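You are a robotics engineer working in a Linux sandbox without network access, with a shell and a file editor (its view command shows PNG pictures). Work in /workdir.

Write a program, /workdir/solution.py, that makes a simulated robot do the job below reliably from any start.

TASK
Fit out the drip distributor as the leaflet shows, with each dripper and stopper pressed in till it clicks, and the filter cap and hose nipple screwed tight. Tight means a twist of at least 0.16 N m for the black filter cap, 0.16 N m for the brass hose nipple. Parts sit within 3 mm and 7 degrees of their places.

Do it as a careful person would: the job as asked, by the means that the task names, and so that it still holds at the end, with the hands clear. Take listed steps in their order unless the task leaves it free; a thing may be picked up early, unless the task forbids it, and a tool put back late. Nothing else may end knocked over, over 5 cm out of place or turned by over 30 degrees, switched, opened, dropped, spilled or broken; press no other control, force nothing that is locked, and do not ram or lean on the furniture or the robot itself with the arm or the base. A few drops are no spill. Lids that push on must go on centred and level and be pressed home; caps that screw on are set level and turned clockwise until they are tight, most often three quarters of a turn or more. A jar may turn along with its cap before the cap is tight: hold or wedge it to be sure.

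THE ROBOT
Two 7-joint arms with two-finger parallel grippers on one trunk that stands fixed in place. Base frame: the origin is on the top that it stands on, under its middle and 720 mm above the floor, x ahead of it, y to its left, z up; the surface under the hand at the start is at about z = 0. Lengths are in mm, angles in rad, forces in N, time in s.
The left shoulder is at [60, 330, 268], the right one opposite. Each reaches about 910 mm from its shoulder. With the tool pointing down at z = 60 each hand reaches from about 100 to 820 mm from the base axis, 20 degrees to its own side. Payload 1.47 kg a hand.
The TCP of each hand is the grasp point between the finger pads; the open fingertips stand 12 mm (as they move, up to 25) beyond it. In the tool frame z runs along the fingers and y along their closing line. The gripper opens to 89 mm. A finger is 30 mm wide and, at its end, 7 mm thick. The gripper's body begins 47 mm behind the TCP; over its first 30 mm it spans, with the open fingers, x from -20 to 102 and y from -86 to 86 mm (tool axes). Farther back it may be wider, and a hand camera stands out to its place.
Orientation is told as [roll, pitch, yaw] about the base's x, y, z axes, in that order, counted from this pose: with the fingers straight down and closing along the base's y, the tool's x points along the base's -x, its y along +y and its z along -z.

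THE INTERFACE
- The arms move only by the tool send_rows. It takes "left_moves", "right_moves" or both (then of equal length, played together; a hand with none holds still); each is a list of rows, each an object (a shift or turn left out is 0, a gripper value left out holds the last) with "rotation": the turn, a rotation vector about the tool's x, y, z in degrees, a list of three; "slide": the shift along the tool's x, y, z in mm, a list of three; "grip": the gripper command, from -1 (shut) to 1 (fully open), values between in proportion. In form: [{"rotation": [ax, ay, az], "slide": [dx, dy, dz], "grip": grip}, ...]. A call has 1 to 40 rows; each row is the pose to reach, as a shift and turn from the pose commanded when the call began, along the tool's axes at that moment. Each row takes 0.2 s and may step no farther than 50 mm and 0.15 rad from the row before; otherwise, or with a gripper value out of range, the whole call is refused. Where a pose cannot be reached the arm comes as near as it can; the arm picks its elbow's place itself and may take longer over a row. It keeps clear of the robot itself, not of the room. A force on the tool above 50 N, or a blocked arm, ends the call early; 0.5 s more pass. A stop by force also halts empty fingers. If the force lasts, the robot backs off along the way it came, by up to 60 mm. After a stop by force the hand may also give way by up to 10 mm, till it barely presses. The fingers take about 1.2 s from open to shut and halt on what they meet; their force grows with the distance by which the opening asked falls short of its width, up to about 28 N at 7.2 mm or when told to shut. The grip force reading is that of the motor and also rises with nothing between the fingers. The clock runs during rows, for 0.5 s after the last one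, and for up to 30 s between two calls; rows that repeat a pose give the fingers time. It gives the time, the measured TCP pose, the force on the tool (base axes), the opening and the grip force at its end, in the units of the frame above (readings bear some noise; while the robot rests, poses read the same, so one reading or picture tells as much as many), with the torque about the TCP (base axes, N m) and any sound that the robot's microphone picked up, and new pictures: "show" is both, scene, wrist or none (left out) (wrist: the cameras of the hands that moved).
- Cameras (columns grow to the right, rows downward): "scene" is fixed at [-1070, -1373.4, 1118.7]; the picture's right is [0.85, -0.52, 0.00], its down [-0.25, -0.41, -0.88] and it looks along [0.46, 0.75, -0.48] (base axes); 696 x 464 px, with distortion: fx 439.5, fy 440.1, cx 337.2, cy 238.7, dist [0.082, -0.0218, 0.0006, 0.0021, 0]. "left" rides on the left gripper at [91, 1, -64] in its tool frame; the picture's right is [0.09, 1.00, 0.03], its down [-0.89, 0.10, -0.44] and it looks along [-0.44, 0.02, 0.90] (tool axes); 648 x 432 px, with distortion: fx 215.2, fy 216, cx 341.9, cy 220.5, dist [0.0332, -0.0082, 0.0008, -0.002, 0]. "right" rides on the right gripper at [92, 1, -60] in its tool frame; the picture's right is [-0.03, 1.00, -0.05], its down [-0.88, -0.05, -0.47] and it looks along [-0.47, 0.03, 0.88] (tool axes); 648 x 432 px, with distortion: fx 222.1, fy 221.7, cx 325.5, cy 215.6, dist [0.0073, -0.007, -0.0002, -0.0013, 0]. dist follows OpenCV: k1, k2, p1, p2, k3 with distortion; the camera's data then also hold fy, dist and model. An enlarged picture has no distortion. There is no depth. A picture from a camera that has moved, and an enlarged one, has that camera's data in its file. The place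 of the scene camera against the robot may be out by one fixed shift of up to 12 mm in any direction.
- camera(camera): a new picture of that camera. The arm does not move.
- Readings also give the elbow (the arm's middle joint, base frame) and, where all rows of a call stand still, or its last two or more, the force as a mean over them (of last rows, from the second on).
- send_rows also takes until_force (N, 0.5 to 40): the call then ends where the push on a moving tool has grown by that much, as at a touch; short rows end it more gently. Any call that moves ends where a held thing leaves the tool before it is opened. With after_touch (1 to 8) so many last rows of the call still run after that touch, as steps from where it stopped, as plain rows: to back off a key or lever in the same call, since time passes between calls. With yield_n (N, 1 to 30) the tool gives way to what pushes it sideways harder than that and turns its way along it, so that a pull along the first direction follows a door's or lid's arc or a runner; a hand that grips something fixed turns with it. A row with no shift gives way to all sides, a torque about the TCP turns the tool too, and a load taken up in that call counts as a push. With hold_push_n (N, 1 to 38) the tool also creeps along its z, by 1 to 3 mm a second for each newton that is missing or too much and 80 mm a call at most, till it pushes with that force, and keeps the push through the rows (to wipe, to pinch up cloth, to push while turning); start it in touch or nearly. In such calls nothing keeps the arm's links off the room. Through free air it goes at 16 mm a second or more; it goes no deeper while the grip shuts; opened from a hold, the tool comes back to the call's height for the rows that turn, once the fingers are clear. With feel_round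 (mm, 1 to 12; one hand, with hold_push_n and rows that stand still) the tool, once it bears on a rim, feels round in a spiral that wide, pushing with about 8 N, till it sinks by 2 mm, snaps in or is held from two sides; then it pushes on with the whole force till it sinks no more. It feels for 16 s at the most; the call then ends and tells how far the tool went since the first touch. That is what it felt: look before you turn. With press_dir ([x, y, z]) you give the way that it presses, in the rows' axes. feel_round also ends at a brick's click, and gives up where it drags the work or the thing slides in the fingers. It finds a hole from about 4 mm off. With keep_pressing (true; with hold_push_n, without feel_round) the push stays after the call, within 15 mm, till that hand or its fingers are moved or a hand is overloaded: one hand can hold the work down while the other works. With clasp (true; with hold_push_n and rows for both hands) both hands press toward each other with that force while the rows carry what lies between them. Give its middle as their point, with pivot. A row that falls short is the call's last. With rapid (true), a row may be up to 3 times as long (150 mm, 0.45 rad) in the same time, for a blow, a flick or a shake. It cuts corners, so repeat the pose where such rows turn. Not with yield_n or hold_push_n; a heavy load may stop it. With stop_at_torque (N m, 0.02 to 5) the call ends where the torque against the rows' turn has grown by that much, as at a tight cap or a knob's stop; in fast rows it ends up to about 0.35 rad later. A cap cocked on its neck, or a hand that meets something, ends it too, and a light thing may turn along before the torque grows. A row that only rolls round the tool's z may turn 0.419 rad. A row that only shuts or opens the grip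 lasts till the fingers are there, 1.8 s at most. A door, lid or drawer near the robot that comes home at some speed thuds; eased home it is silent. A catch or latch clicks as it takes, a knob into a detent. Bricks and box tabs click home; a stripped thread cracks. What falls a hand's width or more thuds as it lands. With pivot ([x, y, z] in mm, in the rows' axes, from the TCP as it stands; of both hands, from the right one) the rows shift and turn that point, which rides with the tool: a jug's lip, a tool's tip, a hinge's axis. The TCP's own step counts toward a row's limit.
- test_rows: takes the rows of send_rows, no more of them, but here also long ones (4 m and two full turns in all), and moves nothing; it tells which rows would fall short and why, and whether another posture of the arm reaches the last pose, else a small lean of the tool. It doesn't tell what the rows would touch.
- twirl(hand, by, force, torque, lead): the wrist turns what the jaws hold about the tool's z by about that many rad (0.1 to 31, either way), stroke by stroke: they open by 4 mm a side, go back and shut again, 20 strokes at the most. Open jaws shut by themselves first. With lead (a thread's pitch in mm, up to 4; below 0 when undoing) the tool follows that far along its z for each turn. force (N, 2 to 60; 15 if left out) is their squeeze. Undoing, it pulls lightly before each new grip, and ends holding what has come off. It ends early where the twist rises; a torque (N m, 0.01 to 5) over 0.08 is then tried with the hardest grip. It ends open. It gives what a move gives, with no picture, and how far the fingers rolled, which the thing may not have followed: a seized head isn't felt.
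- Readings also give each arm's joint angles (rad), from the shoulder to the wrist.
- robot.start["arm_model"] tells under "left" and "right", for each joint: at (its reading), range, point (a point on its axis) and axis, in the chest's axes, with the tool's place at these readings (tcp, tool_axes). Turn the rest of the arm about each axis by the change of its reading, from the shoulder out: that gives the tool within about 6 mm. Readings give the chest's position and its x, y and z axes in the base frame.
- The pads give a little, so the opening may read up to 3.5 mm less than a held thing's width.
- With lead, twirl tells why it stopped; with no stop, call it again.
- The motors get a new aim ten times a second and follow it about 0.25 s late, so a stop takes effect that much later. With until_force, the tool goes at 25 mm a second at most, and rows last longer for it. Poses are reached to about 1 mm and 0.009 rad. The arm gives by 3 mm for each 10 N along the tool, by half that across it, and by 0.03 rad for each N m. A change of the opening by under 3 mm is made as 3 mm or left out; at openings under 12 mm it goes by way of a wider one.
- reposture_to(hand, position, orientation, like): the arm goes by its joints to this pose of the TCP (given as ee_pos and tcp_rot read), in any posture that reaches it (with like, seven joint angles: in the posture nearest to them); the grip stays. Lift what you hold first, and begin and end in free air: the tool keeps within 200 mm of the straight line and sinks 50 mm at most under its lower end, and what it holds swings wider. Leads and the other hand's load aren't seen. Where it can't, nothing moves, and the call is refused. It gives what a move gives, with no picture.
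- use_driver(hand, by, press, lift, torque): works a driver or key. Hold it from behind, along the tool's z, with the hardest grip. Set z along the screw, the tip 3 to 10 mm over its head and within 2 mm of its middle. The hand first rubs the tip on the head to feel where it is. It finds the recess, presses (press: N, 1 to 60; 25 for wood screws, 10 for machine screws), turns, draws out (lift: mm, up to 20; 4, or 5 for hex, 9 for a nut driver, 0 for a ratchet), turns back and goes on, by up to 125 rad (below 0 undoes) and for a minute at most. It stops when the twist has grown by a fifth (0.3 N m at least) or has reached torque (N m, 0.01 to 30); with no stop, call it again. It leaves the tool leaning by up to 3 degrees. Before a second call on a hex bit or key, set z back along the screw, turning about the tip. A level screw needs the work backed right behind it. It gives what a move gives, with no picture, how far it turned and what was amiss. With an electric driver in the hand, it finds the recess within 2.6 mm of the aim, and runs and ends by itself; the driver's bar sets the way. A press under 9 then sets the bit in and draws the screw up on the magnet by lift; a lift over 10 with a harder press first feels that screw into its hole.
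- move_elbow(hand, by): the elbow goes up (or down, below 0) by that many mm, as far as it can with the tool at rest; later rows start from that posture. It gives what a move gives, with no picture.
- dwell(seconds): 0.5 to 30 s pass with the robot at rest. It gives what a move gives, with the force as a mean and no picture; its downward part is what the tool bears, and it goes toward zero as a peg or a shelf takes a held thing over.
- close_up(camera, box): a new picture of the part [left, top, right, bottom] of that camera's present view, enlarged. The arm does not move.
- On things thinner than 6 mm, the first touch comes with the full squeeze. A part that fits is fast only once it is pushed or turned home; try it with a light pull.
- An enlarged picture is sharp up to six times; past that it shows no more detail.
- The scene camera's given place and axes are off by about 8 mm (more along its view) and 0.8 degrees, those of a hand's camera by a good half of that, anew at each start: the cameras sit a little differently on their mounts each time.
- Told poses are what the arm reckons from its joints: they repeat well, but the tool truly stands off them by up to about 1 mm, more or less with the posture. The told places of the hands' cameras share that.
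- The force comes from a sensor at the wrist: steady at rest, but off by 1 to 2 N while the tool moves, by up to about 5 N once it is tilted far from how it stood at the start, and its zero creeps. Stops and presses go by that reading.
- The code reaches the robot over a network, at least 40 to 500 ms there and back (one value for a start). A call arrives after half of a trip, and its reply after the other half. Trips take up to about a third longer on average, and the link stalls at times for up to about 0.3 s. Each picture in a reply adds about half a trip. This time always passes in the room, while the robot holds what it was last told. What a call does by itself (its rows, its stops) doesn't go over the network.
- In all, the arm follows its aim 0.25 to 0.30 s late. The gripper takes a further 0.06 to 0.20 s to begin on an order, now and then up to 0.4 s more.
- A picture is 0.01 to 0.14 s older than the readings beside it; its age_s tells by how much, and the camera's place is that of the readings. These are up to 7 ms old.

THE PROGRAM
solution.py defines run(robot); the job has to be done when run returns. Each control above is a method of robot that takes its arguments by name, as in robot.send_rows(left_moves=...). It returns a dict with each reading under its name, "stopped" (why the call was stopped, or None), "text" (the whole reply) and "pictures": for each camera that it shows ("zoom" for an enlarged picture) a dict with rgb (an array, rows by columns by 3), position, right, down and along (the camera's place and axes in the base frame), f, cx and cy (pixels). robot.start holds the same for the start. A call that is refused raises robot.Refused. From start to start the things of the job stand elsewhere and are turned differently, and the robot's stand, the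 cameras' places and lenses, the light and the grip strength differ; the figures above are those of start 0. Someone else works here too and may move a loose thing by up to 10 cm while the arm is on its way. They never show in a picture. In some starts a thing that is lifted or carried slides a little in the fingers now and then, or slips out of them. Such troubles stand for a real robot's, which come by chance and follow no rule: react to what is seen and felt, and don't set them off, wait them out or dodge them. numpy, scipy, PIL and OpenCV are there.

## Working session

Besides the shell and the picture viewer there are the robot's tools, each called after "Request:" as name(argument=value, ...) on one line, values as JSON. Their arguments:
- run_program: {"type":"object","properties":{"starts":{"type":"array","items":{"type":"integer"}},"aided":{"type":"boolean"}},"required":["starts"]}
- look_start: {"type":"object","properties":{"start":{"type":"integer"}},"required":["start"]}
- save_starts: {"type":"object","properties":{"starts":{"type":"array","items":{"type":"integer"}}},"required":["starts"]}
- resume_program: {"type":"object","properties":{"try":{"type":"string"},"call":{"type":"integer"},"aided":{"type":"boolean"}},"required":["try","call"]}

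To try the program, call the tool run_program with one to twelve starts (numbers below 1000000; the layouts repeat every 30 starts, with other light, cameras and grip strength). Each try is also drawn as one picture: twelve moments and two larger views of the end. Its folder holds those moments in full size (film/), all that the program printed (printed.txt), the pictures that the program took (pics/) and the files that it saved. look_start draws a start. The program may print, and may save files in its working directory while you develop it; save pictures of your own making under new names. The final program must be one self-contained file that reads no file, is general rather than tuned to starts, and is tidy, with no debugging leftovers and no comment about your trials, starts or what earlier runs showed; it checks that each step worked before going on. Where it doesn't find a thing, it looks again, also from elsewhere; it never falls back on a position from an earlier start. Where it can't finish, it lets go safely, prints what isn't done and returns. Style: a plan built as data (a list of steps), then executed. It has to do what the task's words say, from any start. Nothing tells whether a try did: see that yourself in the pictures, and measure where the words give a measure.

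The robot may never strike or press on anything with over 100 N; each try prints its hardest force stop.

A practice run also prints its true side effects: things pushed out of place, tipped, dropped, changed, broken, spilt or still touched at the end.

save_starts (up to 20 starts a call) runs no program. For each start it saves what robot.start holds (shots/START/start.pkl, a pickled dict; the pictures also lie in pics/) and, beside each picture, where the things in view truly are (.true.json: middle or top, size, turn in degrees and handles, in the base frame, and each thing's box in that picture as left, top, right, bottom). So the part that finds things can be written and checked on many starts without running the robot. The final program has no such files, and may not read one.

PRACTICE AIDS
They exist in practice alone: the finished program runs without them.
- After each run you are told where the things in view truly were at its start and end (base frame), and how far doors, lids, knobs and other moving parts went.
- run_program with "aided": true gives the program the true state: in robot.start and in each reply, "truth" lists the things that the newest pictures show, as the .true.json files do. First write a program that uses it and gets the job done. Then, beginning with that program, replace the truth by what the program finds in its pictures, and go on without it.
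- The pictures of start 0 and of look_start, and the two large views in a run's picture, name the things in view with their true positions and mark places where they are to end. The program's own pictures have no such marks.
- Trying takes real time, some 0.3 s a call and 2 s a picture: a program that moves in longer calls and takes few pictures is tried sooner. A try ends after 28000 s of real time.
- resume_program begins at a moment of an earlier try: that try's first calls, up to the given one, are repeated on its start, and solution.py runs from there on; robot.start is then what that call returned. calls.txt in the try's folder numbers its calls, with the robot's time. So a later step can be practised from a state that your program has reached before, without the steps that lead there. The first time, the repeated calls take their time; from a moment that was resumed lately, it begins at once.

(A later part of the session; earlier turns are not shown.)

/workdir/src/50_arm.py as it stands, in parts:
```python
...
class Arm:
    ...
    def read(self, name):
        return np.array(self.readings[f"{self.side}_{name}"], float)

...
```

```bash
cd /workdir && cat src/27_shape.py src/30_map.py src/35_room.py
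```

```text
# ---------------------------------------------------------------- shapes and their places

def lathe(*rings, sides=32, at=(0.0, 0.0)):
    """The corners of a convex turned piece, from rings of (height, radius)."""
    angles = (np.arange(sides) + 0.5) * 2 * np.pi / sides
    return np.array([[at[0] + r * np.cos(a), at[1] + r * np.sin(a), z]
                     for z, r in rings for a in angles])


def slab(xs, ys, top):
    return np.array([[x, y, top] for x in xs for y in ys], float)


MOUTH = lathe((-12, 17.0))  # the dark opening at the filter cap's foot


@dataclass(frozen=True)
class Body:
    """Convex pieces at a place and a size; `match` tells how well pictures bear that out."""
    pieces: tuple
    frame: np.ndarray
    scale: float
    match: float = 0.0

    def point(self, local):
        return to_base(self.frame, np.asarray(local, float) * self.scale)

    @property
    def axis(self):
        return self.frame[:3, 2]

    @property
    def vertices(self):
        return self.point(np.vstack(self.pieces))

    @property
    def middle(self):
        return self.point(self.pieces[0].mean(axis=0))

    @property
    def bottom(self):
        return self.vertices[:, 2].min()

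    def facing(self, view):
        """From 1 where the head points at the camera to -1 where the foot does."""
        return self.axis @ unit(view.pose[:3, 3] - self.middle)

    def changed(self, values):
        """Shifted (mm), turned about its middle (degrees) and grown (percent) by seven values."""
        spin, gain = turn(np.radians(values[3:6])), 1 + values[6] / 100
        origin = self.middle + values[:3] + gain * spin @ (self.frame[:3, 3] - self.middle)
        return replace(self, frame=pose(spin @ self.frame[:3, :3], origin), scale=self.scale * gain)

    def moved_to(self, middle):
        return replace(self, frame=shifted(self.frame, middle - self.middle))

    def outline(self, view, hidden=None):
        """Marks round the silhouette and round a mouth in view, without those on hidden pixels."""
        vertices, found = self.vertices, []
        groups = np.split(np.arange(len(vertices)), np.cumsum([len(p) for p in self.pieces])[:-1])
        hidden = np.zeros(view.rgb.shape[:2], bool) if hidden is None else hidden
        covered = np.zeros(hidden.shape, np.uint8)
        for group in groups:
            fill_hull(covered, view.project(vertices[group]))
            marks = hull_marks(view, vertices, group, 3.0)
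            found.append((marks.ends, marks.share, marks.normals, marks.pixels))
        marks = Marks(view, *map(np.concatenate, zip(*found)))
        gapes = self.pieces[-1] is MOUTH and self.facing(view) < -0.3
        column, row = np.round(marks.pixels + 2.5 * marks.normals).astype(int).T
        shown = (covered[row, column] == 0) | gapes & (marks.ends[:, 0] >= groups[-1][0])
        return marks.only(shown & ~hidden[row, column])


def doubled(vectors):
    """Vectors with their angle doubled, so that opposite ones agree."""
    x, y = vectors[..., 0], vectors[..., 1]
    return np.stack([x * x - y * y, 2 * x * y], axis=-1)


def slopes(tint, colours, blur=1.2):
    """At each pixel, which way the tint falls and along which line any colour changes."""
    rise = np.stack(np.gradient(blurred(np.dstack([tint, colours]), blur), axis=(1, 0)), axis=-1)
    fall, edge = -rise[:, :, 0], doubled(rise[:, :, 1:]).mean(axis=2)
    return np.dstack([fall / (norm(fall)[..., None] + 0.012), edge / (norm(edge)[..., None] + 1.5e-4)])


def search(view, tint, guesses, reach, grain, hidden=None):
    """The guesses, each shifted across the view to where its outline fits; best first."""
    density = view.pixels_per_mm(guesses[0].middle)
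    shrink = min(1.0, 1.2 / (grain * density))
    reach, colours = int(reach * density * shrink) + 1, shades(view)
    falls = slopes(*(cv2.resize(image, None, fx=shrink, fy=shrink, interpolation=cv2.INTER_AREA)
                     for image in (tint(*cv2.split(colours)), colours)))
    if hidden is not None:
        falls *= cv2.resize(np.float32(~hidden), falls.shape[1::-1])[..., None]
    falls = np.pad(falls, ((reach, reach + 2), (reach, reach + 2), (0, 0)))
    found = []
    for guess in guesses:
        marks = guess.outline(view, hidden)
        if len(marks.pixels) < 12:
            continue
        spots = np.round((marks.pixels + 0.5) * shrink - 0.5).astype(int)
        (left, top), (right, bottom) = spots.min(axis=0), spots.max(axis=0) + 1
        stencil = np.zeros((bottom - top, right - left, 4), np.float32)
        np.add.at(stencil, (spots[:, 1] - top, spots[:, 0] - left),
                  np.hstack([marks.normals, doubled(marks.normals)]) / (2 * len(spots)))
        window = falls[top:bottom + 2 * reach, left:right + 2 * reach]
        _, score, _, shift = cv2.minMaxLoc(cv2.matchTemplate(window, stencil, cv2.TM_CCORR))
        pixel = view.project(guess.middle) + (np.array(shift) - reach) / shrink
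        ray = view.bearings(pixel)
        middle = to_base(view.pose, ray * to_local(view.pose, guess.middle)[2] / ray[2])
        found.append(replace(guess.moved_to(middle), match=score))
    return sorted(found, key=lambda body: -body.match)


def refine(guess, sights, freedom, reaches=(2.0, 1.2, 0.6), axes=np.eye(3)):
    """Fit a body to sights of (view, image, hidden pixels), within a freedom for each value.

    Each view may also drift a little, since the arm does not know its pose exactly."""
    spread = np.diag(freedom)[np.array(freedom) > 0] @ block_diag(axes.T, axes.T, 1)

    def unpack(values):
        drifts = values[len(spread):].reshape(-1, 3)
        return guess.changed(values[:len(spread)] @ spread), 0.3 * (drifts - drifts.mean(axis=0))

    def misfits(values):
        body, drifts = unpack(values)
        vertices = body.vertices
        return [(marks, marks.misfit(vertices + drifts[i]), density) for i, marks, density in edges]

    def residuals(values):
        return np.concatenate([values] + [
            marks.strength * softened(misfit / density, reach / 4) * 60 / np.sqrt(len(misfit))
            for marks, misfit, density in misfits(values)])

    values = np.zeros(len(spread) + 3 * max(1, len(sights)))
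    for reach in reaches:
        (body, drifts), edges = unpack(values), []
        for i, (view, image, hidden) in enumerate(sights):
            marks = body.moved_to(body.middle + drifts[i]).outline(view, hidden)
            density = view.pixels_per_mm(body.middle)
            if len(marks.pixels) >= 10:
                edges.append((i, marks.snap(image, max(3, round(reach * density))), density))
        if not edges:
            return replace(guess, match=0.0)
        values = minimise(residuals, values)
    return replace(unpack(values)[0], match=np.mean([
        np.mean((np.abs(misfit) < 0.8 + 0.2 * density) & (marks.strength > 0.25))
        for marks, misfit, density in misfits(values)]))


def shades(view):
    """Logarithms of the colours, relative to the picture's usual colour."""
    logs = np.log(blurred(view.rgb, 0.8) + 12)
    return logs - np.median(logs[::4, ::4].reshape(-1, 3), axis=0)


def darkness(red, green, blue):
    return -(red + green + blue) / 3


# ---------------------------------------------------------------- the distributor and the rack

@dataclass(frozen=True)
class Seat:
    """An upright tube on the distributor, in its axes: x away from the robot, y to the filter."""
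    x: float
    y: float
    top: float
    bore: float
    wall: float

    def rim(self, radius):
        return lathe((self.top, radius), at=(self.x, self.y))


SEATS = {f"{row} port {number}": Seat(x, 115.0 - 46 * number, 51.6, 4.0, 7.8)
         for row, x in (("back", 23.0), ("front", -23.0)) for number in (1, 2, 3, 4)}
SEATS["well"] = Seat(15.2, 132.0, 62.6, 12.6, 17.0)
SEATS["inlet"] = Seat(-30.7, 164.9, 48.6, 8.15, 13.0)
BORES = tuple(seat.rim(seat.bore) for seat in SEATS.values())
HOUSING = (slab((-50.5, 41), (-92, 96), 40), slab((-50.5, 41), (96, 184), 28),
           slab((-64, 55), (-107, 201), 12.5), lathe((51, 21), at=(15.2, 132.0)),
           *(seat.rim(seat.wall) for seat in SEATS.values()))
RACK_HOLES = tuple(lathe((17, 4.9), at=(x, y)) for x in (-66, -22, 22, 66) for y in (-23, 23))
RACK = (slab((-87.7, 87.7), (-44.5, 44.5), 17),)


def overlay(views, images, level):
    """The images laid on a level of the map: at each place their median, 0 where unseen."""
    flats = (laid_flat(view, image, level, widest=1.0) for view, image in zip(views, images))
    layers = np.array([np.where(shown, layer, np.nan).astype(np.float16) for layer, shown in flats])
    layers.sort(axis=0)
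    count = np.isfinite(layers).sum(axis=0, keepdims=True)
    middle = [np.take_along_axis(layers, index, 0)[0] for index in (count // 2, (count - 1) // 2)]
    return np.nan_to_num(middle).mean(axis=0, dtype=np.float32)


def spot_distributor(views, table):
    """The distributor's rough place: a long dark grey block with light all round it."""
    grey = (np.clip(np.minimum(-c[..., 0], 4 * (c[..., 2] - c[..., 0])), 0, 0.35)
            for c in map(shades, views))
    dark, best = overlay(views, grey, table + 32), (-np.inf, None)
    grid, near = level_grid(MAP_LOW, MAP_HIGH, MAP_STEP, table), level_grid((-180,) * 2, (181,) * 2, 2)
    on_table = (np.abs(grid[..., 0] - 290) < 190) & (np.abs(grid[..., 1]) < 680)
    for yaw in range(-32, 33, 4):
        spin = turn(UP * np.radians(yaw))
        outside = (np.abs(near @ spin)[..., :2] - [46, 138]).max(axis=2)
        inner, outer = outside < -4, (outside > 8) & (outside < 26)
        score = cv2.filter2D(dark, -1, inner / inner.sum() - outer / outer.sum()) * on_table
        if score.max() > best[0]:
            middle = grid.reshape(-1, 3)[score.argmax()]
            best = score.max(), pose(spin, middle - spin @ [-5, 46, 0])
    return Body(BORES, best[1], 1.0)


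def fit_holes(guess, views, reach, yaws, growths):
    """The exact place of a level thing with dark holes, from a rough one."""
    for _ in range(2):
        guesses = [guess.changed(np.array([0, 0, growth / 100 * guess.pieces[0][0, 2], 0, 0, yaw, growth]))
                   for yaw in yaws for growth in growths]
        guess = (search(views[0], darkness, guesses, reach, 1.3) or [guess])[0]
        reach, yaws, growths = 5, (-1, -0.5, 0, 0.5, 1), (-1, 0, 1)
    sights = [(view, -blurred(brightness(view), 0.8), ~unhidden(view))
              for view in views if view.shows(guess.vertices).mean() > 0.5]
    return refine(guess, sights, (5, 5, 3, 0, 0, 2, 2), (3.0, 1.5, 0.7))


# ---------------------------------------------------------------- what stands on the table

MAP_LOW, MAP_HIGH, MAP_STEP = np.array([-160.0, -1080.0]), np.array([760.0, 1080.0]), 2.0
TALLEST = 295.0
LEAFLETS_FROM = 370.0  # beyond this x, what is tall is a leaflet that leans away from the robot


def unhidden(view):
    """The pixels of a view that the robot itself does not cover."""
    mask = hand_mask(view, view.opening, grow=5.0).astype(np.uint8)
    around = unit(np.array([d for d in itertools.product((-1.0, 0, 1), repeat=3) if any(d)]))
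    for *centre, radius in view.robot:
        if to_local(view.pose, np.array(centre))[2] > radius + 25:
            fill_hull(mask, view.project(centre + (radius + 4) * around))
    return np.pad(mask[2:-2, 2:-2] == 0, 2)


def local_mean(image, mask, size):
    """The mean of a colour image over the masked cells nearby; 0 where there are none."""
    sums = np.dstack([image * mask[..., None], mask]).astype(np.float32)
    sums = cv2.blur(cv2.blur(sums, (size, size)), (size, size))
    return sums[..., :3] / (sums[..., 3:] + 1e-4)


def laid_flat(view, image, level, widest=1.25):
    """An image of a view laid on a level of the map, and the cells that it really shows."""
    grid = level_grid(MAP_LOW + 1.5 * MAP_STEP, MAP_HIGH, 4 * MAP_STEP, level)
    slant = norm(grid[..., :2] - view.pose[:2, 3]) / (view.pose[2, 3] - level)
    both = cv2.resize(np.dstack([view.project(grid), slant]).astype(np.float32), None, fx=4, fy=4)
    shown = sample(unhidden(view).astype(np.float32), both[..., :2]) > 0.9
    return sample(image, both[..., :2]), shown & (both[..., 2] < widest)


def likeness(views, table):
    """For each view a map of how well its pattern agrees with that of some other view."""
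    patterns, best = [], []
    for view in views:
        pattern = np.multiply(*laid_flat(view, texture(view), table))
        spread = np.sqrt(blurred(pattern ** 2, 3.5) + 0.01)
        patterns.append(np.clip(np.round(40 * np.array([pattern, spread])), -127, 127).astype(np.int8))
        best.append(np.zeros(pattern.shape, np.float16))
    for a, b in itertools.combinations(range(len(views)), 2):
        if 75 < norm(views[a].pose[:3, 3] - views[b].pose[:3, 3]) < 700:
            product, spread = patterns[a].astype(np.float32) * patterns[b]
            alike = blurred(product, 3.5) / spread
            alike = np.minimum(alike, cv2.blur(alike, (25, 25)) + 0.25).astype(np.float16)
            best[a], best[b] = np.maximum(best[a], alike), np.maximum(best[b], alike)
    return best


def bare_table(views, table):
    """For each view two maps: where it shows bare table, and where it shows something else."""
    compared = sum(laid_flat(view, view.rgb, table)[1] for view in views) > 1
    for view, alike in zip(views, likeness(views, table)):
        colour, visible = laid_flat(view, np.log(blurred(view.rgb, 0.6) + 10), table)
        sure = morphed((alike > 0.72) & visible, cv2.MORPH_OPEN, 7) > 0
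        hue = colour - colour.mean(axis=2, keepdims=True)
        for limit in (0.16, 0.09):
            sure &= norm(hue - local_mean(hue, sure, 71)) < limit
        patches = ndimage.label(sure)[0]
        sure &= (np.bincount(patches.ravel()) > 900)[patches]
        odd = colour - local_mean(colour, sure, 17)
        light = odd.mean(axis=2)
        usual = (norm(odd - light[..., None]) < 0.06) & (light < 0.13) & (light > -0.35)
        bare = morphed(usual & visible, cv2.MORPH_CLOSE, 3)
        bare = morphed(bare, cv2.MORPH_OPEN, 5)
        yield bare, (1 - bare) * visible * compared


def carve_heights(views, table):
    """A map of how high things may stand: space before bare table is free."""
    maps = [(view.pose[:3, 3], cv2.merge([m.astype(np.uint8) for m in pair]))
            for view, pair in zip(views, bare_table(views, table))]
    heights = np.zeros(maps[0][1].shape[:2], np.float32)
    for height in np.arange(5, TALLEST + 1, 5):
        votes = 0
        for eye, both in maps:
            gain = (eye[2] - table) / (eye[2] - table - height)
            row, column = (eye[:2] - MAP_LOW) / MAP_STEP * (1 - gain)
            votes += cv2.warpAffine(both, np.array([[gain, 0, column], [0, gain, row]]),
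                                    heights.shape[::-1], flags=cv2.WARP_INVERSE_MAP)
        borne = heights >= height - 10 if height > 10 else votes[..., 1] >= 2
        heights[borne & (votes[..., 0] <= votes[..., 1] // 4)] = height
    x = np.arange(MAP_LOW[0], MAP_HIGH[0], MAP_STEP)[:, None]
    beside_the_robot = np.maximum(3 * x - 150, 30) * (x > -40)
    return morphed(morphed(np.minimum(heights, beside_the_robot), cv2.MORPH_OPEN, 3), cv2.MORPH_CLOSE, 5)


def with_leaflets(heights):
    """Give the leaflets their true slope and their overhanging sides, which carving misses."""
    first = int((LEAFLETS_FROM - MAP_LOW[0]) / MAP_STEP)
    near, far = heights[:first], heights[first:].copy()
    broad = morphed(morphed(near > 240, cv2.MORPH_OPEN, 25), cv2.MORPH_DILATE, 45)
    lines = [cv2.line(np.zeros((61, 141), np.uint8), (0, 30 - d), (140, 30 + d), 1)
             for d in range(-30, 31, 5)]
    long = np.any([cv2.morphologyEx((far > 30).astype(np.uint8), cv2.MORPH_OPEN, line,
                                    borderValue=0) for line in lines], axis=0)
    ceiling, floor = near[-1] + 10, np.zeros(far.shape[1])
    for row, line in enumerate(far):
        ceiling = np.minimum(ndimage.maximum_filter1d(ceiling, 1 + 2 * (row % 2)) + 3.6, line + 10)
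        floor = ndimage.maximum_filter1d(floor, 1 if row % 4 else 3)
        floor = np.maximum(floor + 3.4 * (floor > 0), 4 * long[row])
        line[:] = np.minimum(np.maximum(np.minimum(line, ceiling), floor), TALLEST)
    return np.vstack([np.maximum(near, TALLEST * broad), far])


def footprint(points, step):
    """The cells of a map with this step that the convex hull of some points covers."""
    mask = np.zeros(((MAP_HIGH - MAP_LOW) / step).astype(int), np.uint8)
    fill_hull(mask, ((points[:, :2] - MAP_LOW) / step)[:, ::-1])
    return mask > 0


def map_at(image, points):
    """The values of a map, of any step, under some points."""
    size = np.array(image.shape[:2])
    cells = np.clip((points[..., :2] - MAP_LOW) * size / (MAP_HIGH - MAP_LOW) + 0.5, 0, size - 1)
    return image[cells[..., 0].astype(int), cells[..., 1].astype(int)]


def distance_to(mask, step):
    return np.minimum(cv2.distanceTransform((~mask).astype(np.uint8), cv2.DIST_L2, 5), 999) * step


class Room:
    """Heights over the table: exact for the known solids, generous for all loose things."""
    LEVELS = np.array([*range(0, 120, 6), *range(120, 320, 14)], np.float32)

    def __init__(self):
        self.table, self.solids = 0.0, []
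        self.fitted = np.zeros((0, 4))  # balls round the parts that are in place
        self.missed = []                # tool poses at which a grasp has failed
        self.grid = level_grid(MAP_LOW, MAP_HIGH, MAP_STEP)
        self.stands, self.shunned = np.zeros((2, *self.grid.shape[:2]), bool)
        self.carved = self.loose = self.solid = self.margined = self.distances = None

    def set_heights(self, carved):
        """Take over a carved map, less what the known solids account for."""
        solid = np.zeros((MAP_HIGH - MAP_LOW).astype(int), np.float32)
        for points in self.solids:
            cells = footprint(points, 1)
            solid[cells] = np.maximum(solid[cells], points[:, 2].max() - self.table)
        apart = distance_to(solid[::2, ::2] > 0, MAP_STEP)
        self.carved, self.solid = carved, morphed(solid, cv2.MORPH_DILATE, 3)
        self.loose = with_leaflets(np.minimum(carved, (20 + 2 * apart) * (apart > 5)))
        self.loose[self.shunned] = TALLEST
        everything = np.maximum(self.loose, self.solid[::2, ::2])
        self.margined = morphed(everything, cv2.MORPH_DILATE, 7)
        coarse = morphed(everything, cv2.MORPH_DILATE, 3)[::2, ::2]
        self.distances = np.dstack([distance_to(coarse > level, 2 * MAP_STEP)
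                                    for level in [-1, *self.LEVELS[:-1]]])

    def near(self, point, radius):
        return norm(self.grid[..., :2] - point[:2]) < radius

    def add_solid(self, body):
        self.solids += [body.point(piece) for piece in body.pieces]
        self.set_heights(self.carved)

    def mark(self, body, present):
        """Note that a loose part now lies at a place, or no longer does."""
        height = body.vertices[:, 2].max() - self.table + 3 if present else 0
        self.set_heights(np.where(self.around(body, 3 if present else 13), np.float32(height), self.carved))

    def headroom(self, heights, tools, points):
        """For each tool pose, how far the lowest of some points in tool axes is over a map."""
        found = [np.zeros(0)]
        for first in range(0, len(tools), 100):
            some = tools[first:first + 100]
            placed = points @ some[:, :3, :3].transpose(0, 2, 1) + some[:, None, :3, 3]
            found.append((placed[..., 2] - map_at(heights, placed)).min(axis=1))
        return np.concatenate(found) - self.table

    def around(self, body, margin):
        return distance_to(footprint(body.vertices, MAP_STEP), MAP_STEP) < margin

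    def screened(self, view, point):
        """The pixels at which a known solid is nearer to the camera than a point."""
        eye = view.pose[:3, 3]
        pixels = np.dstack(np.meshgrid(*(np.arange(3, size, 6) for size in view.size)))
        rays, hidden = view.bearings(pixels) @ view.pose[:3, :3].T, False
        for distance in norm(point - eye) - np.arange(4, 70, 1.5):
            points = eye + distance * rays
            hidden |= map_at(self.solid, points) > np.maximum(1, points[..., 2] - self.table)
        return cv2.resize(np.float32(hidden), tuple(view.size)) > 0.1

    def ball_gap(self, balls):
        above = np.maximum(0, balls[..., 2:3] - self.table - self.LEVELS)
        gaps = np.hypot(map_at(self.distances, balls), above).min(axis=-1) - balls[..., 3]
        return gaps.min(axis=-1)
```

```bash
cd /workdir && cat src/40_parts.py src/70_grasp.py
```

```text
# ---------------------------------------------------------------- the loose parts

@dataclass(frozen=True)
class Kind:
    """A kind of part.  Its z points up when it is fitted, and z = 0 is then level with the rim."""
    name: str
    pieces: tuple           # convex pieces, the bulkiest first
    tint: object            # from red, green and blue: high on the part, low on the table
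    contrast: float         # how much that tint stands out, at least
    waist: tuple            # where the pads take it: from z, to z, radius
    tilts: tuple            # the elevations of its axis to look for

    @property
    def foot(self):
        return float(np.vstack(self.pieces)[:, 2].min())

    @property
    def head(self):
        return float(np.vstack(self.pieces)[:, 2].max())

    def placed(self, middle, axis, scale, match=0.0):
        return Body(self.pieces, frame_along(axis, middle), scale, match).moved_to(middle)


def gaudy(red, green):
    return 2 * np.maximum(0, abs(red - green) - 0.25)


STEM = lathe((-10, 2.8), (-8.8, 4), (0, 4))
DRIPPER = (lathe((0, 9.2), (0.8, 10), (13.1, 10), (14, 9.1)), STEM,
           lathe((14, 2.8), (18.8, 2.8), (23, 1.9)))
ANY_TILT = (0, -39, 31, 67, 90, -65, -90)

RED = Kind("red dripper", DRIPPER, lambda r, g, b: r - g - abs(g - b) / 2, 0.3, (0.5, 13.5, 10), ANY_TILT)
GREEN = replace(RED, name="green dripper", tint=lambda r, g, b: g - np.maximum(r, b), contrast=0.15)
BLUE = replace(RED, name="blue dripper", tint=lambda r, g, b: b - (r + g) / 2)
WHITE = Kind("white stopper", (lathe((0, 8), (13, 8), (14, 7)), STEM),
             lambda r, g, b: b - gaudy(r, g), 0.16, (0.3, 13.5, 8), ANY_TILT)
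NIPPLE = Kind("hose nipple", (lathe((0, 14), (13, 14), sides=6), lathe((-12, 6.9), (-10.8, 8), (0, 8)),
                              lathe((13, 8), (31.2, 8), (33, 6.7))),
              lambda r, g, b: g - b, 0.15, (0, 13, 14), (0, 30, -20, 90, -90))
FILTER = Kind("mesh filter", (lathe((-34.5, 11), (-33.5, 12.1), (18.5, 12.1), (19.5, 11)),),
              lambda r, g, b: b + 3 * np.maximum(g - b, 0) - 3 * gaudy(r, g), 0.15, (-30, 18.5, 12), (90, 0, 20, 65))
CAP = Kind("filter cap", (lathe((-12, 20.7), (-9.7, 21.4), (24.4, 21.4), (26.3, 19.8)), MOUTH),
           lambda r, g, b: b - 1.4 * r - gaudy(r, g), 0.07, (-10, 24, 21.5), (90, 0, -90, 70, -70, 22, -22))


def resting(body, level):
    """The body on a level; a lone corner of a hexagon does not bear it."""
    heights = np.sort(body.vertices[:, 2])
    return replace(body, frame=shifted(body.frame, UP * (level - min(heights[2], heights[0] + 1.9))))


def stands_out(kind, body, view):
    """By how much the part's tint is higher just inside its outline than just outside."""
    marks, tint = body.outline(view), kind.tint(*cv2.split(shades(view)))
    if not len(marks.pixels):
        return 0.0
    steps = view.pixels_per_mm(body.middle) * np.array([[-3.0], [2.0]])
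    inside, outside = sample(tint, marks.pixels[:, None] + steps * marks.normals[:, None]).T
    return float(np.percentile(inside - outside, 60))


def colour_sight(view, hidden):
    return view, blurred(view.rgb, 1.0), hidden


def identify(kind, zooms, near, scale, table):
    """The part that two enlarged pictures show near a place, or None."""
    first, second = zooms
    guesses = [kind.placed(near, direction(heading, tilt), scale) for tilt in kind.tilts
               for heading in range(0, 360, 360 if abs(tilt) == 90 else 30 if abs(tilt) > 60 else 15)]
    paired = []
    ranked = sorted(search(first, kind.tint, guesses, 22, 0.9), key=lambda body: -merit(kind, body, [first]))
    for one in ranked[:10]:
        for two in search(second, kind.tint, [one], 14, 0.9):
            rays = [view.bearings(view.project(body.middle[None])) for view, body in zip(zooms, (one, two))]
            (middle,), (miss,) = crossing(first, rays[0], second, rays[1])
            paired.append(replace(one.moved_to(middle), match=one.match + two.match - 10 * abs(miss)))
    sights, fits = [colour_sight(view, ~unhidden(view)) for view in zooms], []
    for body in sorted(paired, key=lambda body: -merit(kind, body, zooms))[:4]:
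        body = refine(body, sights, (4, 4, 4, 15, 15, 15, 0))
        height = body.middle[2] - resting(body, table).middle[2]
        tilt = 90 * round(elevation_of(body.axis) / 90)
        square = abs(elevation_of(body.axis) - tilt) < 8 and height < 7
        needed = 0.77 if not square else 0.68 if tilt == kind.tilts[0] else 0.73
        distinct = max(stands_out(kind, body, view) for view in zooms) > kind.contrast
        if body.match > needed and -8 < height < 60 and distinct:
            if square:
                axis = direction(heading_of(body.axis), tilt)
                body = kind.placed(body.middle, axis, scale, body.match)
            if square or height < 2:
                body = replace(refine(resting(body, table), sights[:1], (3, 3, 0, 0, 0, 3, 0)), match=body.match)
            fits.append(body)
    return max(fits, key=lambda body: merit(kind, body, zooms), default=None)


def merit(kind, body, views):
    usual = abs(elevation_of(body.axis) - kind.tilts[0]) < 8
    return body.match + 0.06 * usual + 0.1 * np.mean([end_evidence(body, view) for view in views])


def end_evidence(body, view):
    """1 if the end in view looks as it should, -1 if it looks like the other, 0 if none can tell.

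    A dripper's nozzle and the cap's mouth are darker than the face round them."""
    way = np.sign(body.facing(view))
    if body.pieces is DRIPPER:
        if abs(body.facing(view)) < 0.5:  # from the side, the outline tells
            return 1.0
        rings, dark = [(6.5 + 15.5 * way, 1), (7 + 7 * way, 7.5)], way
    elif body.pieces is CAP.pieces and abs(body.facing(view)) > 0.22:
        rings, dark = [(7.15 + 19.15 * way, radius) for radius in (13, 18.5)], -way
    else:
        return 0.0
    middle, face = np.median(sample(view.rgb, view.project(body.point([*map(lathe, rings)]))).max(axis=2), axis=1)
    return dark * np.sign(0.7 * face - middle)


def sighted(kind, view, expected, freedom, reach, variants=(), level=False, screened=False):
    """A part measured again in one enlarged picture, or None if it is not about where expected.

    The freedom is given with z along the line of sight and y along the fingers' closing line,
    or for a part that keeps its level in the base's axes."""
    sight = unit(expected.middle - view.pose[:3, 3])
    across = unit(np.cross(view.tool[:3, 1], sight))
    axes = np.eye(3) if level else np.column_stack([across, np.cross(sight, across), sight])
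    hidden = hand_mask(view, view.opening, 1.2) & ~hand_mask(view, view.opening, -1.2) | screened
    starts = [expected] + search(view, kind.tint, [expected, *variants], reach, 0.6, hidden)[:2]
    if level:
        starts = [body.moved_to(view.on_level(view.project(body.middle), expected.middle[2])) for body in starts]
    fits = [refine(body, [colour_sight(view, hidden)], freedom, (2.0, 1.0, 0.5), axes) for body in starts]
    best = max(fits, key=lambda body: body.match - 0.025 * min(6, norm(body.vertices - expected.vertices).max()))
    return best if best.match > (0.35 if level else 0.55) else None


def tint_map(kind, views, level):
    return overlay(views, (kind.tint(*cv2.split(shades(view))) for view in views), level)


def patches(kind, tint, grid, scale, fallen):
    """Scores and places where a map shows a patch of the part's tint and size."""
    radius = scale * (kind.waist[2] if kind.tilts[0] else 0.33 * (kind.head - kind.foot))
    blob = blurred(tint, 0.4 * radius / MAP_STEP) - blurred(tint, 1.2 * radius / MAP_STEP)
    for peak in grid[(blob == ndimage.maximum_filter(blob, 9)) & (blob > kind.contrast / 12)]:
        inside, outside = (map_at(tint, peak + lathe((0, share * radius)))
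                           for share in (max(0.5, radius / 28), 1.75))
        as_spot, as_bar = np.percentile(inside, 25) - np.percentile(outside, [75, 50])
        yield max(as_spot, as_bar / 2) if fallen and kind is FILTER else as_spot, peak


def discs(tint, grid, radius):
    """Scores and places where a map shows a tinted disc, even among things of the same tint."""
    offsets = level_grid((-30, -30), (31, 31), MAP_STEP)[..., 1::-1]
    ring = np.exp(-(norm(offsets) - radius) ** 2 / 4)
    stencil = doubled(unit(offsets)) * ring[..., None] / ring.sum()
    edges = slopes(tint, tint, 0.7)[..., 2:]
    rim = sum(cv2.filter2D(edges[..., i], -1, stencil[..., i]) for i in (0, 1))
    for peak in grid[(rim == ndimage.maximum_filter(rim, 9)) & (rim > 0.3)]:
        inside = np.percentile(map_at(tint, peak + lathe((0, radius / 4), (0, 0.7 * radius))), 10)
        yield (map_at(rim, peak) - 0.2) * min(1.0, inside / 0.25), peak


def likely_places(kind, views, room, scale, fallen=False):
    """Scores and places where a part may lie; one that has fallen may be on the distributor."""
    usual = resting(kind.placed(np.zeros(3), direction(0, kind.tilts[0]), scale), room.table)
    level = usual.vertices[:, 2].max() - 3 if kind.tilts[0] else usual.middle[2]
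    on_block = room.solid[::2, ::2] > 26
    on_table = ~on_block & (distance_to(~room.stands, MAP_STEP) < 8)
    bulky = morphed(np.minimum(room.loose, room.carved), cv2.MORPH_OPEN, 31) > 12
    for lift, possible, weight in ((4, on_table, 1.0), (38, on_block, 0.5))[:1 + fallen]:
        tint = tint_map(kind, views, level + lift)
        found = list(patches(kind, tint, room.grid, scale, fallen))
        if kind is CAP:
            found = [*discs(tint, room.grid, 20.5 * scale), *((score / 2, at) for score, at in found)]
        for score, place in found:
            if score > kind.contrast / 3 and -140 < place[0] < 600 and map_at(possible, place):
                yield (weight * score / (1 + 4 * map_at(bulky, place)),
                       place + UP * (usual.middle[2] + lift))


# ---------------------------------------------------------------- choosing grasps

HOVER = 55.0
ROLLS = np.array([pose(turn(UP * angle)) for angle in np.radians(range(0, 360, 15))])
TAKING = ((16, 0.0), (10, 0.5), (6, 1.5))  # how far the jaws open beyond the part, and at what cost
LEAVING = ((9, 0.0), (5, 1.0))


@dataclass
class Grasps:
    """Poses of the tool in a part's axes, each with a cost, that all close to one width."""
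    width: float
    tools: np.ndarray
    costs: np.ndarray


@dataclass
class Stance:
    """How a hand holds a part at some place, with the arm's posture while it hovers over it."""
    cost: float
    arm: Arm = None
    tool: np.ndarray = None
    width: float = 0.0
    opening: float = 0.0
    posture: np.ndarray = None
    body: Body = None
    direct: bool = True


NO_STANCE = Stance(np.inf)


def side_grasps(kind, scale, leans):
    """Grasps across the part's waist; `leans` are those of the tool once the part is upright."""
    low, high, radius = np.array(kind.waist) * scale
    line, tip, found = np.arange(low, high, 0.5)[:, None] * UP, fingertip(2 * radius), []
    for lean, across, deep in itertools.product(leans, range(-15, 16, 3), (0.5, 2, 3.5, 5, 7, 10, 14)):
        rotation = attitude(0, lean)
        tool = pose(rotation, UP * (high - 6) - rotation @ [across, 0, tip - deep])
        x, _, z = to_local(tool, line).T
        touch = 0.5 * np.sum((np.abs(x) < 14) & (z < tip - 2))
        if touch >= 3.5:
            cost = 20 / touch + abs(lean) / 100 + abs(across) / 30
            if abs(lean) > 70:  # the part is to be laid flat, so the hand should not reach below it
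                corners = to_base(tool, slab((-15, 15), (0,), tip))[:, 0] * np.sign(rotation[0, 2])
                cost += max(0, corners.max() - radius) / 3 + max(0, 6 - deep) / 3 + 4 * (abs(lean) > 140)
            found.append((tool, cost))
    return Grasps(2 * radius, *map(np.array, zip(*found)))


def skew_grasps(kind, scale, skew):
    """Grasps that close at a slant to the part's axis, for one whose sides are out of reach."""
    vertices, closing, found = np.vstack(kind.pieces) * scale, direction(90, skew), []
    ends = vertices[np.argsort(vertices @ closing)[[0, -1]]] * [0, 1, 1]
    width = (ends[1] - ends[0]) @ closing
    slippery = 3 * np.arccos(min(1.0, width / norm(ends[1] - ends[0])))
    for side, lean, across, deep in itertools.product((0, 180), range(10, 360, 20), (-8, -4, 0, 4, 8), (2, 4.5)):
        rotation = turn([np.radians(skew), 0, 0]) @ attitude(side, lean)
        x, y, z = (ends @ rotation).T
        if np.ptp(x) / 2 + abs(across) < 13:
            origin = [x.mean() - across, y.mean(), z.max() + deep - fingertip(width)]
            found.append((pose(rotation, rotation @ origin), 3 + slippery + 3 / deep + abs(across) / 15))
    return Grasps(width, *map(np.array, zip(*found)))


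def crowding(arm, body, tools, width, plays):
    """For each tool pose at a part: how tight it is for the hand, and the best opening."""
    room, camera = arm.room, arm.camera[:3, 3]
    others = ~room.around(body, 13)
    costs, openings = np.full(len(tools), np.inf), np.zeros(len(tools))
    corners = box_points(hand_boxes(width + plays[-1][0], camera), 999, 3)
    left = np.flatnonzero(tools[:, 2, 2] < -0.25)
    left = left[room.headroom(room.solid, tools[left], corners) > 0.8]
    bulk = box_points(hand_boxes(width + plays[0][0], camera)[3:], 15, 1)
    spare = room.headroom(room.margined * others, tools[left], bulk)
    left, spare = left[spare > 5], spare[spare > 5]
    for play, price in plays:
        boxes = hand_boxes(width + play, camera)[:3]
        boxes[:, 0, 1], boxes[0, 1, 2] = width / 2, fingertip(width)
        solid, loose = (room.headroom(heights, tools[left], box_points(boxes, 3, 2))
                        for heights in (room.solid, room.loose * others))
        cost = (price + np.where(solid > 0.8, np.maximum(0, 2 - solid), np.inf)
                + np.where(loose < 0, 1.5 - loose / 10, 0) + np.maximum(0, 20 - spare) / 15)
        better = cost < costs[left]
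        costs[left[better]], openings[left[better]] = cost[better], width + play
    for tool in room.missed:
        alike = (tools[:, :3, 1] @ tool[:3, 1]) ** 6 * (1 + (tools[:, :3, 2] @ tool[:3, 2] > 0.95))
        costs += 1.5 * alike * (norm(tools[:, :3, 3] - tool[:3, 3]) < 35)
    for tool in arm.barred:
        alike = (tools[:, :3, :3] * tool[:3, :3]).sum(axis=(1, 2)) * (norm(tools[:, :3, 3] - tool[:3, 3]) < 30)
        costs += np.where(alike > 2.97, np.inf, 0.7 * (alike > 2.8))
    return costs + 2 * np.abs(tools[:, 2, 1]), openings


def reached(arm, tools, costs, width):
    """Of the tool poses that an arm gets to: the index, the whole cost and the posture over it."""
    free = np.argsort(costs)[:np.isfinite(costs).sum()]
    _, samples, groups = np.unique(np.round(tools[free, :3, :2] * 50).astype(int).reshape(-1, 6),
                                   axis=0, return_index=True, return_inverse=True)
    options = {"opening": width + 10, "with_hand": False, "parked": True}
    postures, index = arm.postures_for(tools[free[samples]], 5, **options)
    if not len(index):
        return
    hovers, good = arm.chain.follow(pose(position=UP * HOVER) @ tools[free[samples[index]]], postures)
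    gap = np.minimum(arm.clearance(postures, **options), arm.clearance(hovers, **options))
    effort = (np.maximum(arm.chain.strain(postures), arm.chain.strain(hovers))
              + np.maximum(0, 25 - gap) / 12 + arm.effort(hovers))
    for i in np.flatnonzero(good & (gap > 5)):
        for j in free[groups.ravel() == index[i]]:
            yield j, costs[j] + effort[i], hovers[i]


def stances(arm, body, grasps, plays):
    """The best stance at a part for each grasp that has one, by the grasp's index."""
    frame, best = frame_along(body.axis, body.frame[:3, 3]), {}
    tools = (frame @ ROLLS @ grasps.tools[:, None]).reshape(-1, 4, 4)
    costs, openings = crowding(arm, body, tools, grasps.width, plays)
    for i, cost, posture in reached(arm, tools, costs, grasps.width):
        if cost < best.get(i // len(ROLLS), NO_STANCE).cost:
            best[i // len(ROLLS)] = Stance(cost, arm, tools[i], grasps.width, openings[i], posture, body)
    return best


def offers_for(arms, goal, grasps):
    """For each arm, those grasps with which it can put a part at a goal, with that cost added."""
    for arm in arms:
        leaving = stances(arm, goal, grasps, LEAVING)
        if leaving:
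            costs = grasps.costs[list(leaving)] + [stance.cost for stance in leaving.values()]
            yield arm, Grasps(grasps.width, grasps.tools[list(leaving)], costs)


def best_stance(offers, body, plays=TAKING):
    """The cheapest stance at a part, from pairs of an arm and its grasps."""
    return min((replace(stance, cost=stance.cost + grasps.costs[i]) for arm, grasps in offers
                for i, stance in stances(arm, body, grasps, plays).items()),
               key=lambda stance: stance.cost, default=NO_STANCE)


def ways_into_the_open(room, part):
    """Costs and straight ways along the table on which a part gets more room round it."""
    level = part.bottom - room.table
    fixed = (room.solid[::2, ::2] > level + 5) | room.stands | (room.grid[..., 0] < min(-10, part.middle[0] - 10))
    passage = distance_to(fixed, MAP_STEP)
    space = distance_to(fixed | (room.loose > level + 12) & ~room.around(part, 10), MAP_STEP)
    lengths = np.arange(15, 161, 5)
    for way in map(direction, range(0, 360, 4)):
        track = part.middle + lengths[:, None] * way
        gaps, walls = map_at(space, track), np.minimum.accumulate(map_at(passage, track))
        costs = (np.abs(lengths - 35) / 40 + np.maximum(0, 32 - gaps) / 3
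                 + np.cumsum(gaps < 8) / 10 + np.maximum(0, 16 - walls) / 3)
        costs[(walls < 6) | (gaps < 15)] = np.inf
        if np.isfinite(costs.min()):
            yield costs.min(), way * lengths[costs.argmin()]


def poses_behind(part, way):
    """Poses of shut fingers from which they push a part along a way, each with a cost."""
    middle, rear, bottom = part.middle, (part.vertices @ way).min() - 3, part.bottom
    across, face = np.cross(UP, way), slab(range(-15, 16, 3), (-6.5, 0, 6.5), fingertip(0))
    for side, lean, tip in itertools.product(range(0, 360, 90), range(-40, 41, 20), (0, -0.3, 0.3)):
        rotation = attitude(heading_of(way) + side, lean) @ turn([tip, 0, 0])
        ends = face @ rotation.T
        position = middle - ends.mean(axis=0)
        position += way * (rear - ((position + ends) @ way).max())
        position[2] = bottom - ends[:, 2].min()
        ends += position - middle
        for height, aside in itertools.product((4, 8, 11), (0, -4, 4, -12, 12)):
            in_line = ends[np.abs(ends @ across + aside) < 4.5]
            if len(in_line):
                rides_over = max(0, in_line[:, 2].min() + height)
                yield (pose(rotation, position + height * UP + aside * across),
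                       height / 5 + abs(aside) / 10 + abs(lean) / 40 + (side % 180 == 0) + rides_over)


def best_shove(arms, part):
    """The cheapest stance from which to push a part into the open; its body is where that ends."""
    room, best = arms[0].room, NO_STANCE
    ways = sorted(ways_into_the_open(room, part), key=lambda way: way[0])
    for (price, way), arm in itertools.product(ways[:12] + ways[12::4], arms):
        if price + 2 < best.cost:
            tools, prices = map(np.array, zip(*poses_behind(part, unit(way))))
            track = np.array([pose(position=shift) @ tools for shift in np.linspace(0, way, 6)])
            costs = crowding(arm, part, track.reshape(-1, 4, 4), 0, ((0, 0.0),))[0].reshape(6, -1)
            for i, cost, posture in reached(arm, tools, price + prices + costs.max(axis=0), 0):
                if cost < best.cost:
                    best = Stance(cost, arm, tools[i], posture=posture, body=part.moved_to(part.middle + way))
    return best
```

```bash
cd /workdir && cp -r src dev/src_049 && python -m pyflakes --version; python -m black --version; awk 'length>100{printf "%s:%d:%d\n", FILENAME,FNR,length}' src/*.py | tr '\n' ' '; echo; cat src/*.py > /tmp/all.py; python - <<'E'
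import ast,re,collections
s=open('/tmp/all.py').read(); t=ast.parse(s)
names=set()
for n in ast.walk(t):
    if isinstance(n,(ast.FunctionDef,ast.ClassDef)): names.add(n.name)
    if isinstance(n,ast.Name) and isinstance(n.ctx,ast.Store): names.add(n.id)
    if isinstance(n,ast.Attribute) and isinstance(n.ctx,ast.Store): names.add(n.attr)
    if isinstance(n,ast.alias): names.add(n.asname or n.name)
    if isinstance(n,ast.arg): names.add(n.arg)
used={n.id for n in ast.walk(t) if isinstance(n,ast.Name) and isinstance(n.ctx,ast.Load)}|{n.attr for n in ast.walk(t) if isinstance(n,ast.Attribute) and isinstance(n.ctx,ast.Load)}
print(sorted(names-used))
for f in ast.walk(t):
    if isinstance(f,ast.FunctionDef):
        st={n.id for n in ast.walk(f) if isinstance(n,ast.Name) and isinstance(n.ctx,ast.Store)}|{a.arg for a in f.args.args}
        ld={n.id for n in ast.walk(f) if isinstance(n,ast.Name) and isinstance(n.ctx,ast.Load)}
        u=st-ld-{'_','self'}
        if u: print(f.name,u)
E
```

```text
src/10_kin.py:55:104 src/10_kin.py:71:109 src/10_kin.py:134:101 src/25_fit.py:48:101 src/25_fit.py:147:102 src/27_shape.py:84:103 src/27_shape.py:204:103 src/27_shape.py:220:107 src/30_map.py:40:103 src/30_map.py:86:105 src/35_room.py:57:108 src/40_parts.py:34:106 src/40_parts.py:39:103 src/40_parts.py:43:117 src/40_parts.py:45:108 src/40_parts.py:51:101 src/40_parts.py:72:102 src/40_parts.py:74:109 src/40_parts.py:77:108 src/40_parts.py:79:102 src/40_parts.py:93:113 src/40_parts.py:116:114 src/40_parts.py:131:113 src/40_parts.py:132:106 src/40_parts.py:133:113 src/40_parts.py:175:102 src/50_arm.py:61:107 src/50_arm.py:131:102 src/50_arm.py:136:110 src/50_arm.py:165:105 src/50_arm.py:179:101 src/50_arm.py:180:101 src/50_arm.py:290:101 src/50_arm.py:291:101 src/50_arm.py:308:104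 src/50_arm.py:322:104 src/50_arm.py:323:108 src/50_arm.py:335:102 src/60_survey.py:14:103 src/60_survey.py:74:101 src/60_survey.py:91:107 src/60_survey.py:114:120 src/65_find.py:14:101 src/65_find.py:35:105 src/65_find.py:48:108 src/70_grasp.py:37:103 src/70_grasp.py:46:105 src/70_grasp.py:57:113 src/70_grasp.py:62:105 src/70_grasp.py:90:111 src/70_grasp.py:104:102 src/70_grasp.py:120:105 src/70_grasp.py:143:114 src/70_grasp.py:173:102 src/70_grasp.py:187:110 src/80_handle.py:30:102 src/80_handle.py:35:104 src/80_handle.py:38:115 src/80_handle.py:95:115 src/80_handle.py:109:107 src/80_handle.py:208:107 src/80_handle.py:242:101 src/90_fitter.py:17:117 src/90_fitter.py:28:112 src/90_fitter.py:39:101 src/90_fitter.py:115:101 
['FINGER_HALF_WIDTH', '_', '__init__', '__str__', 'run']
python3.13: No module named pyflakes
python3.13: No module named black
```

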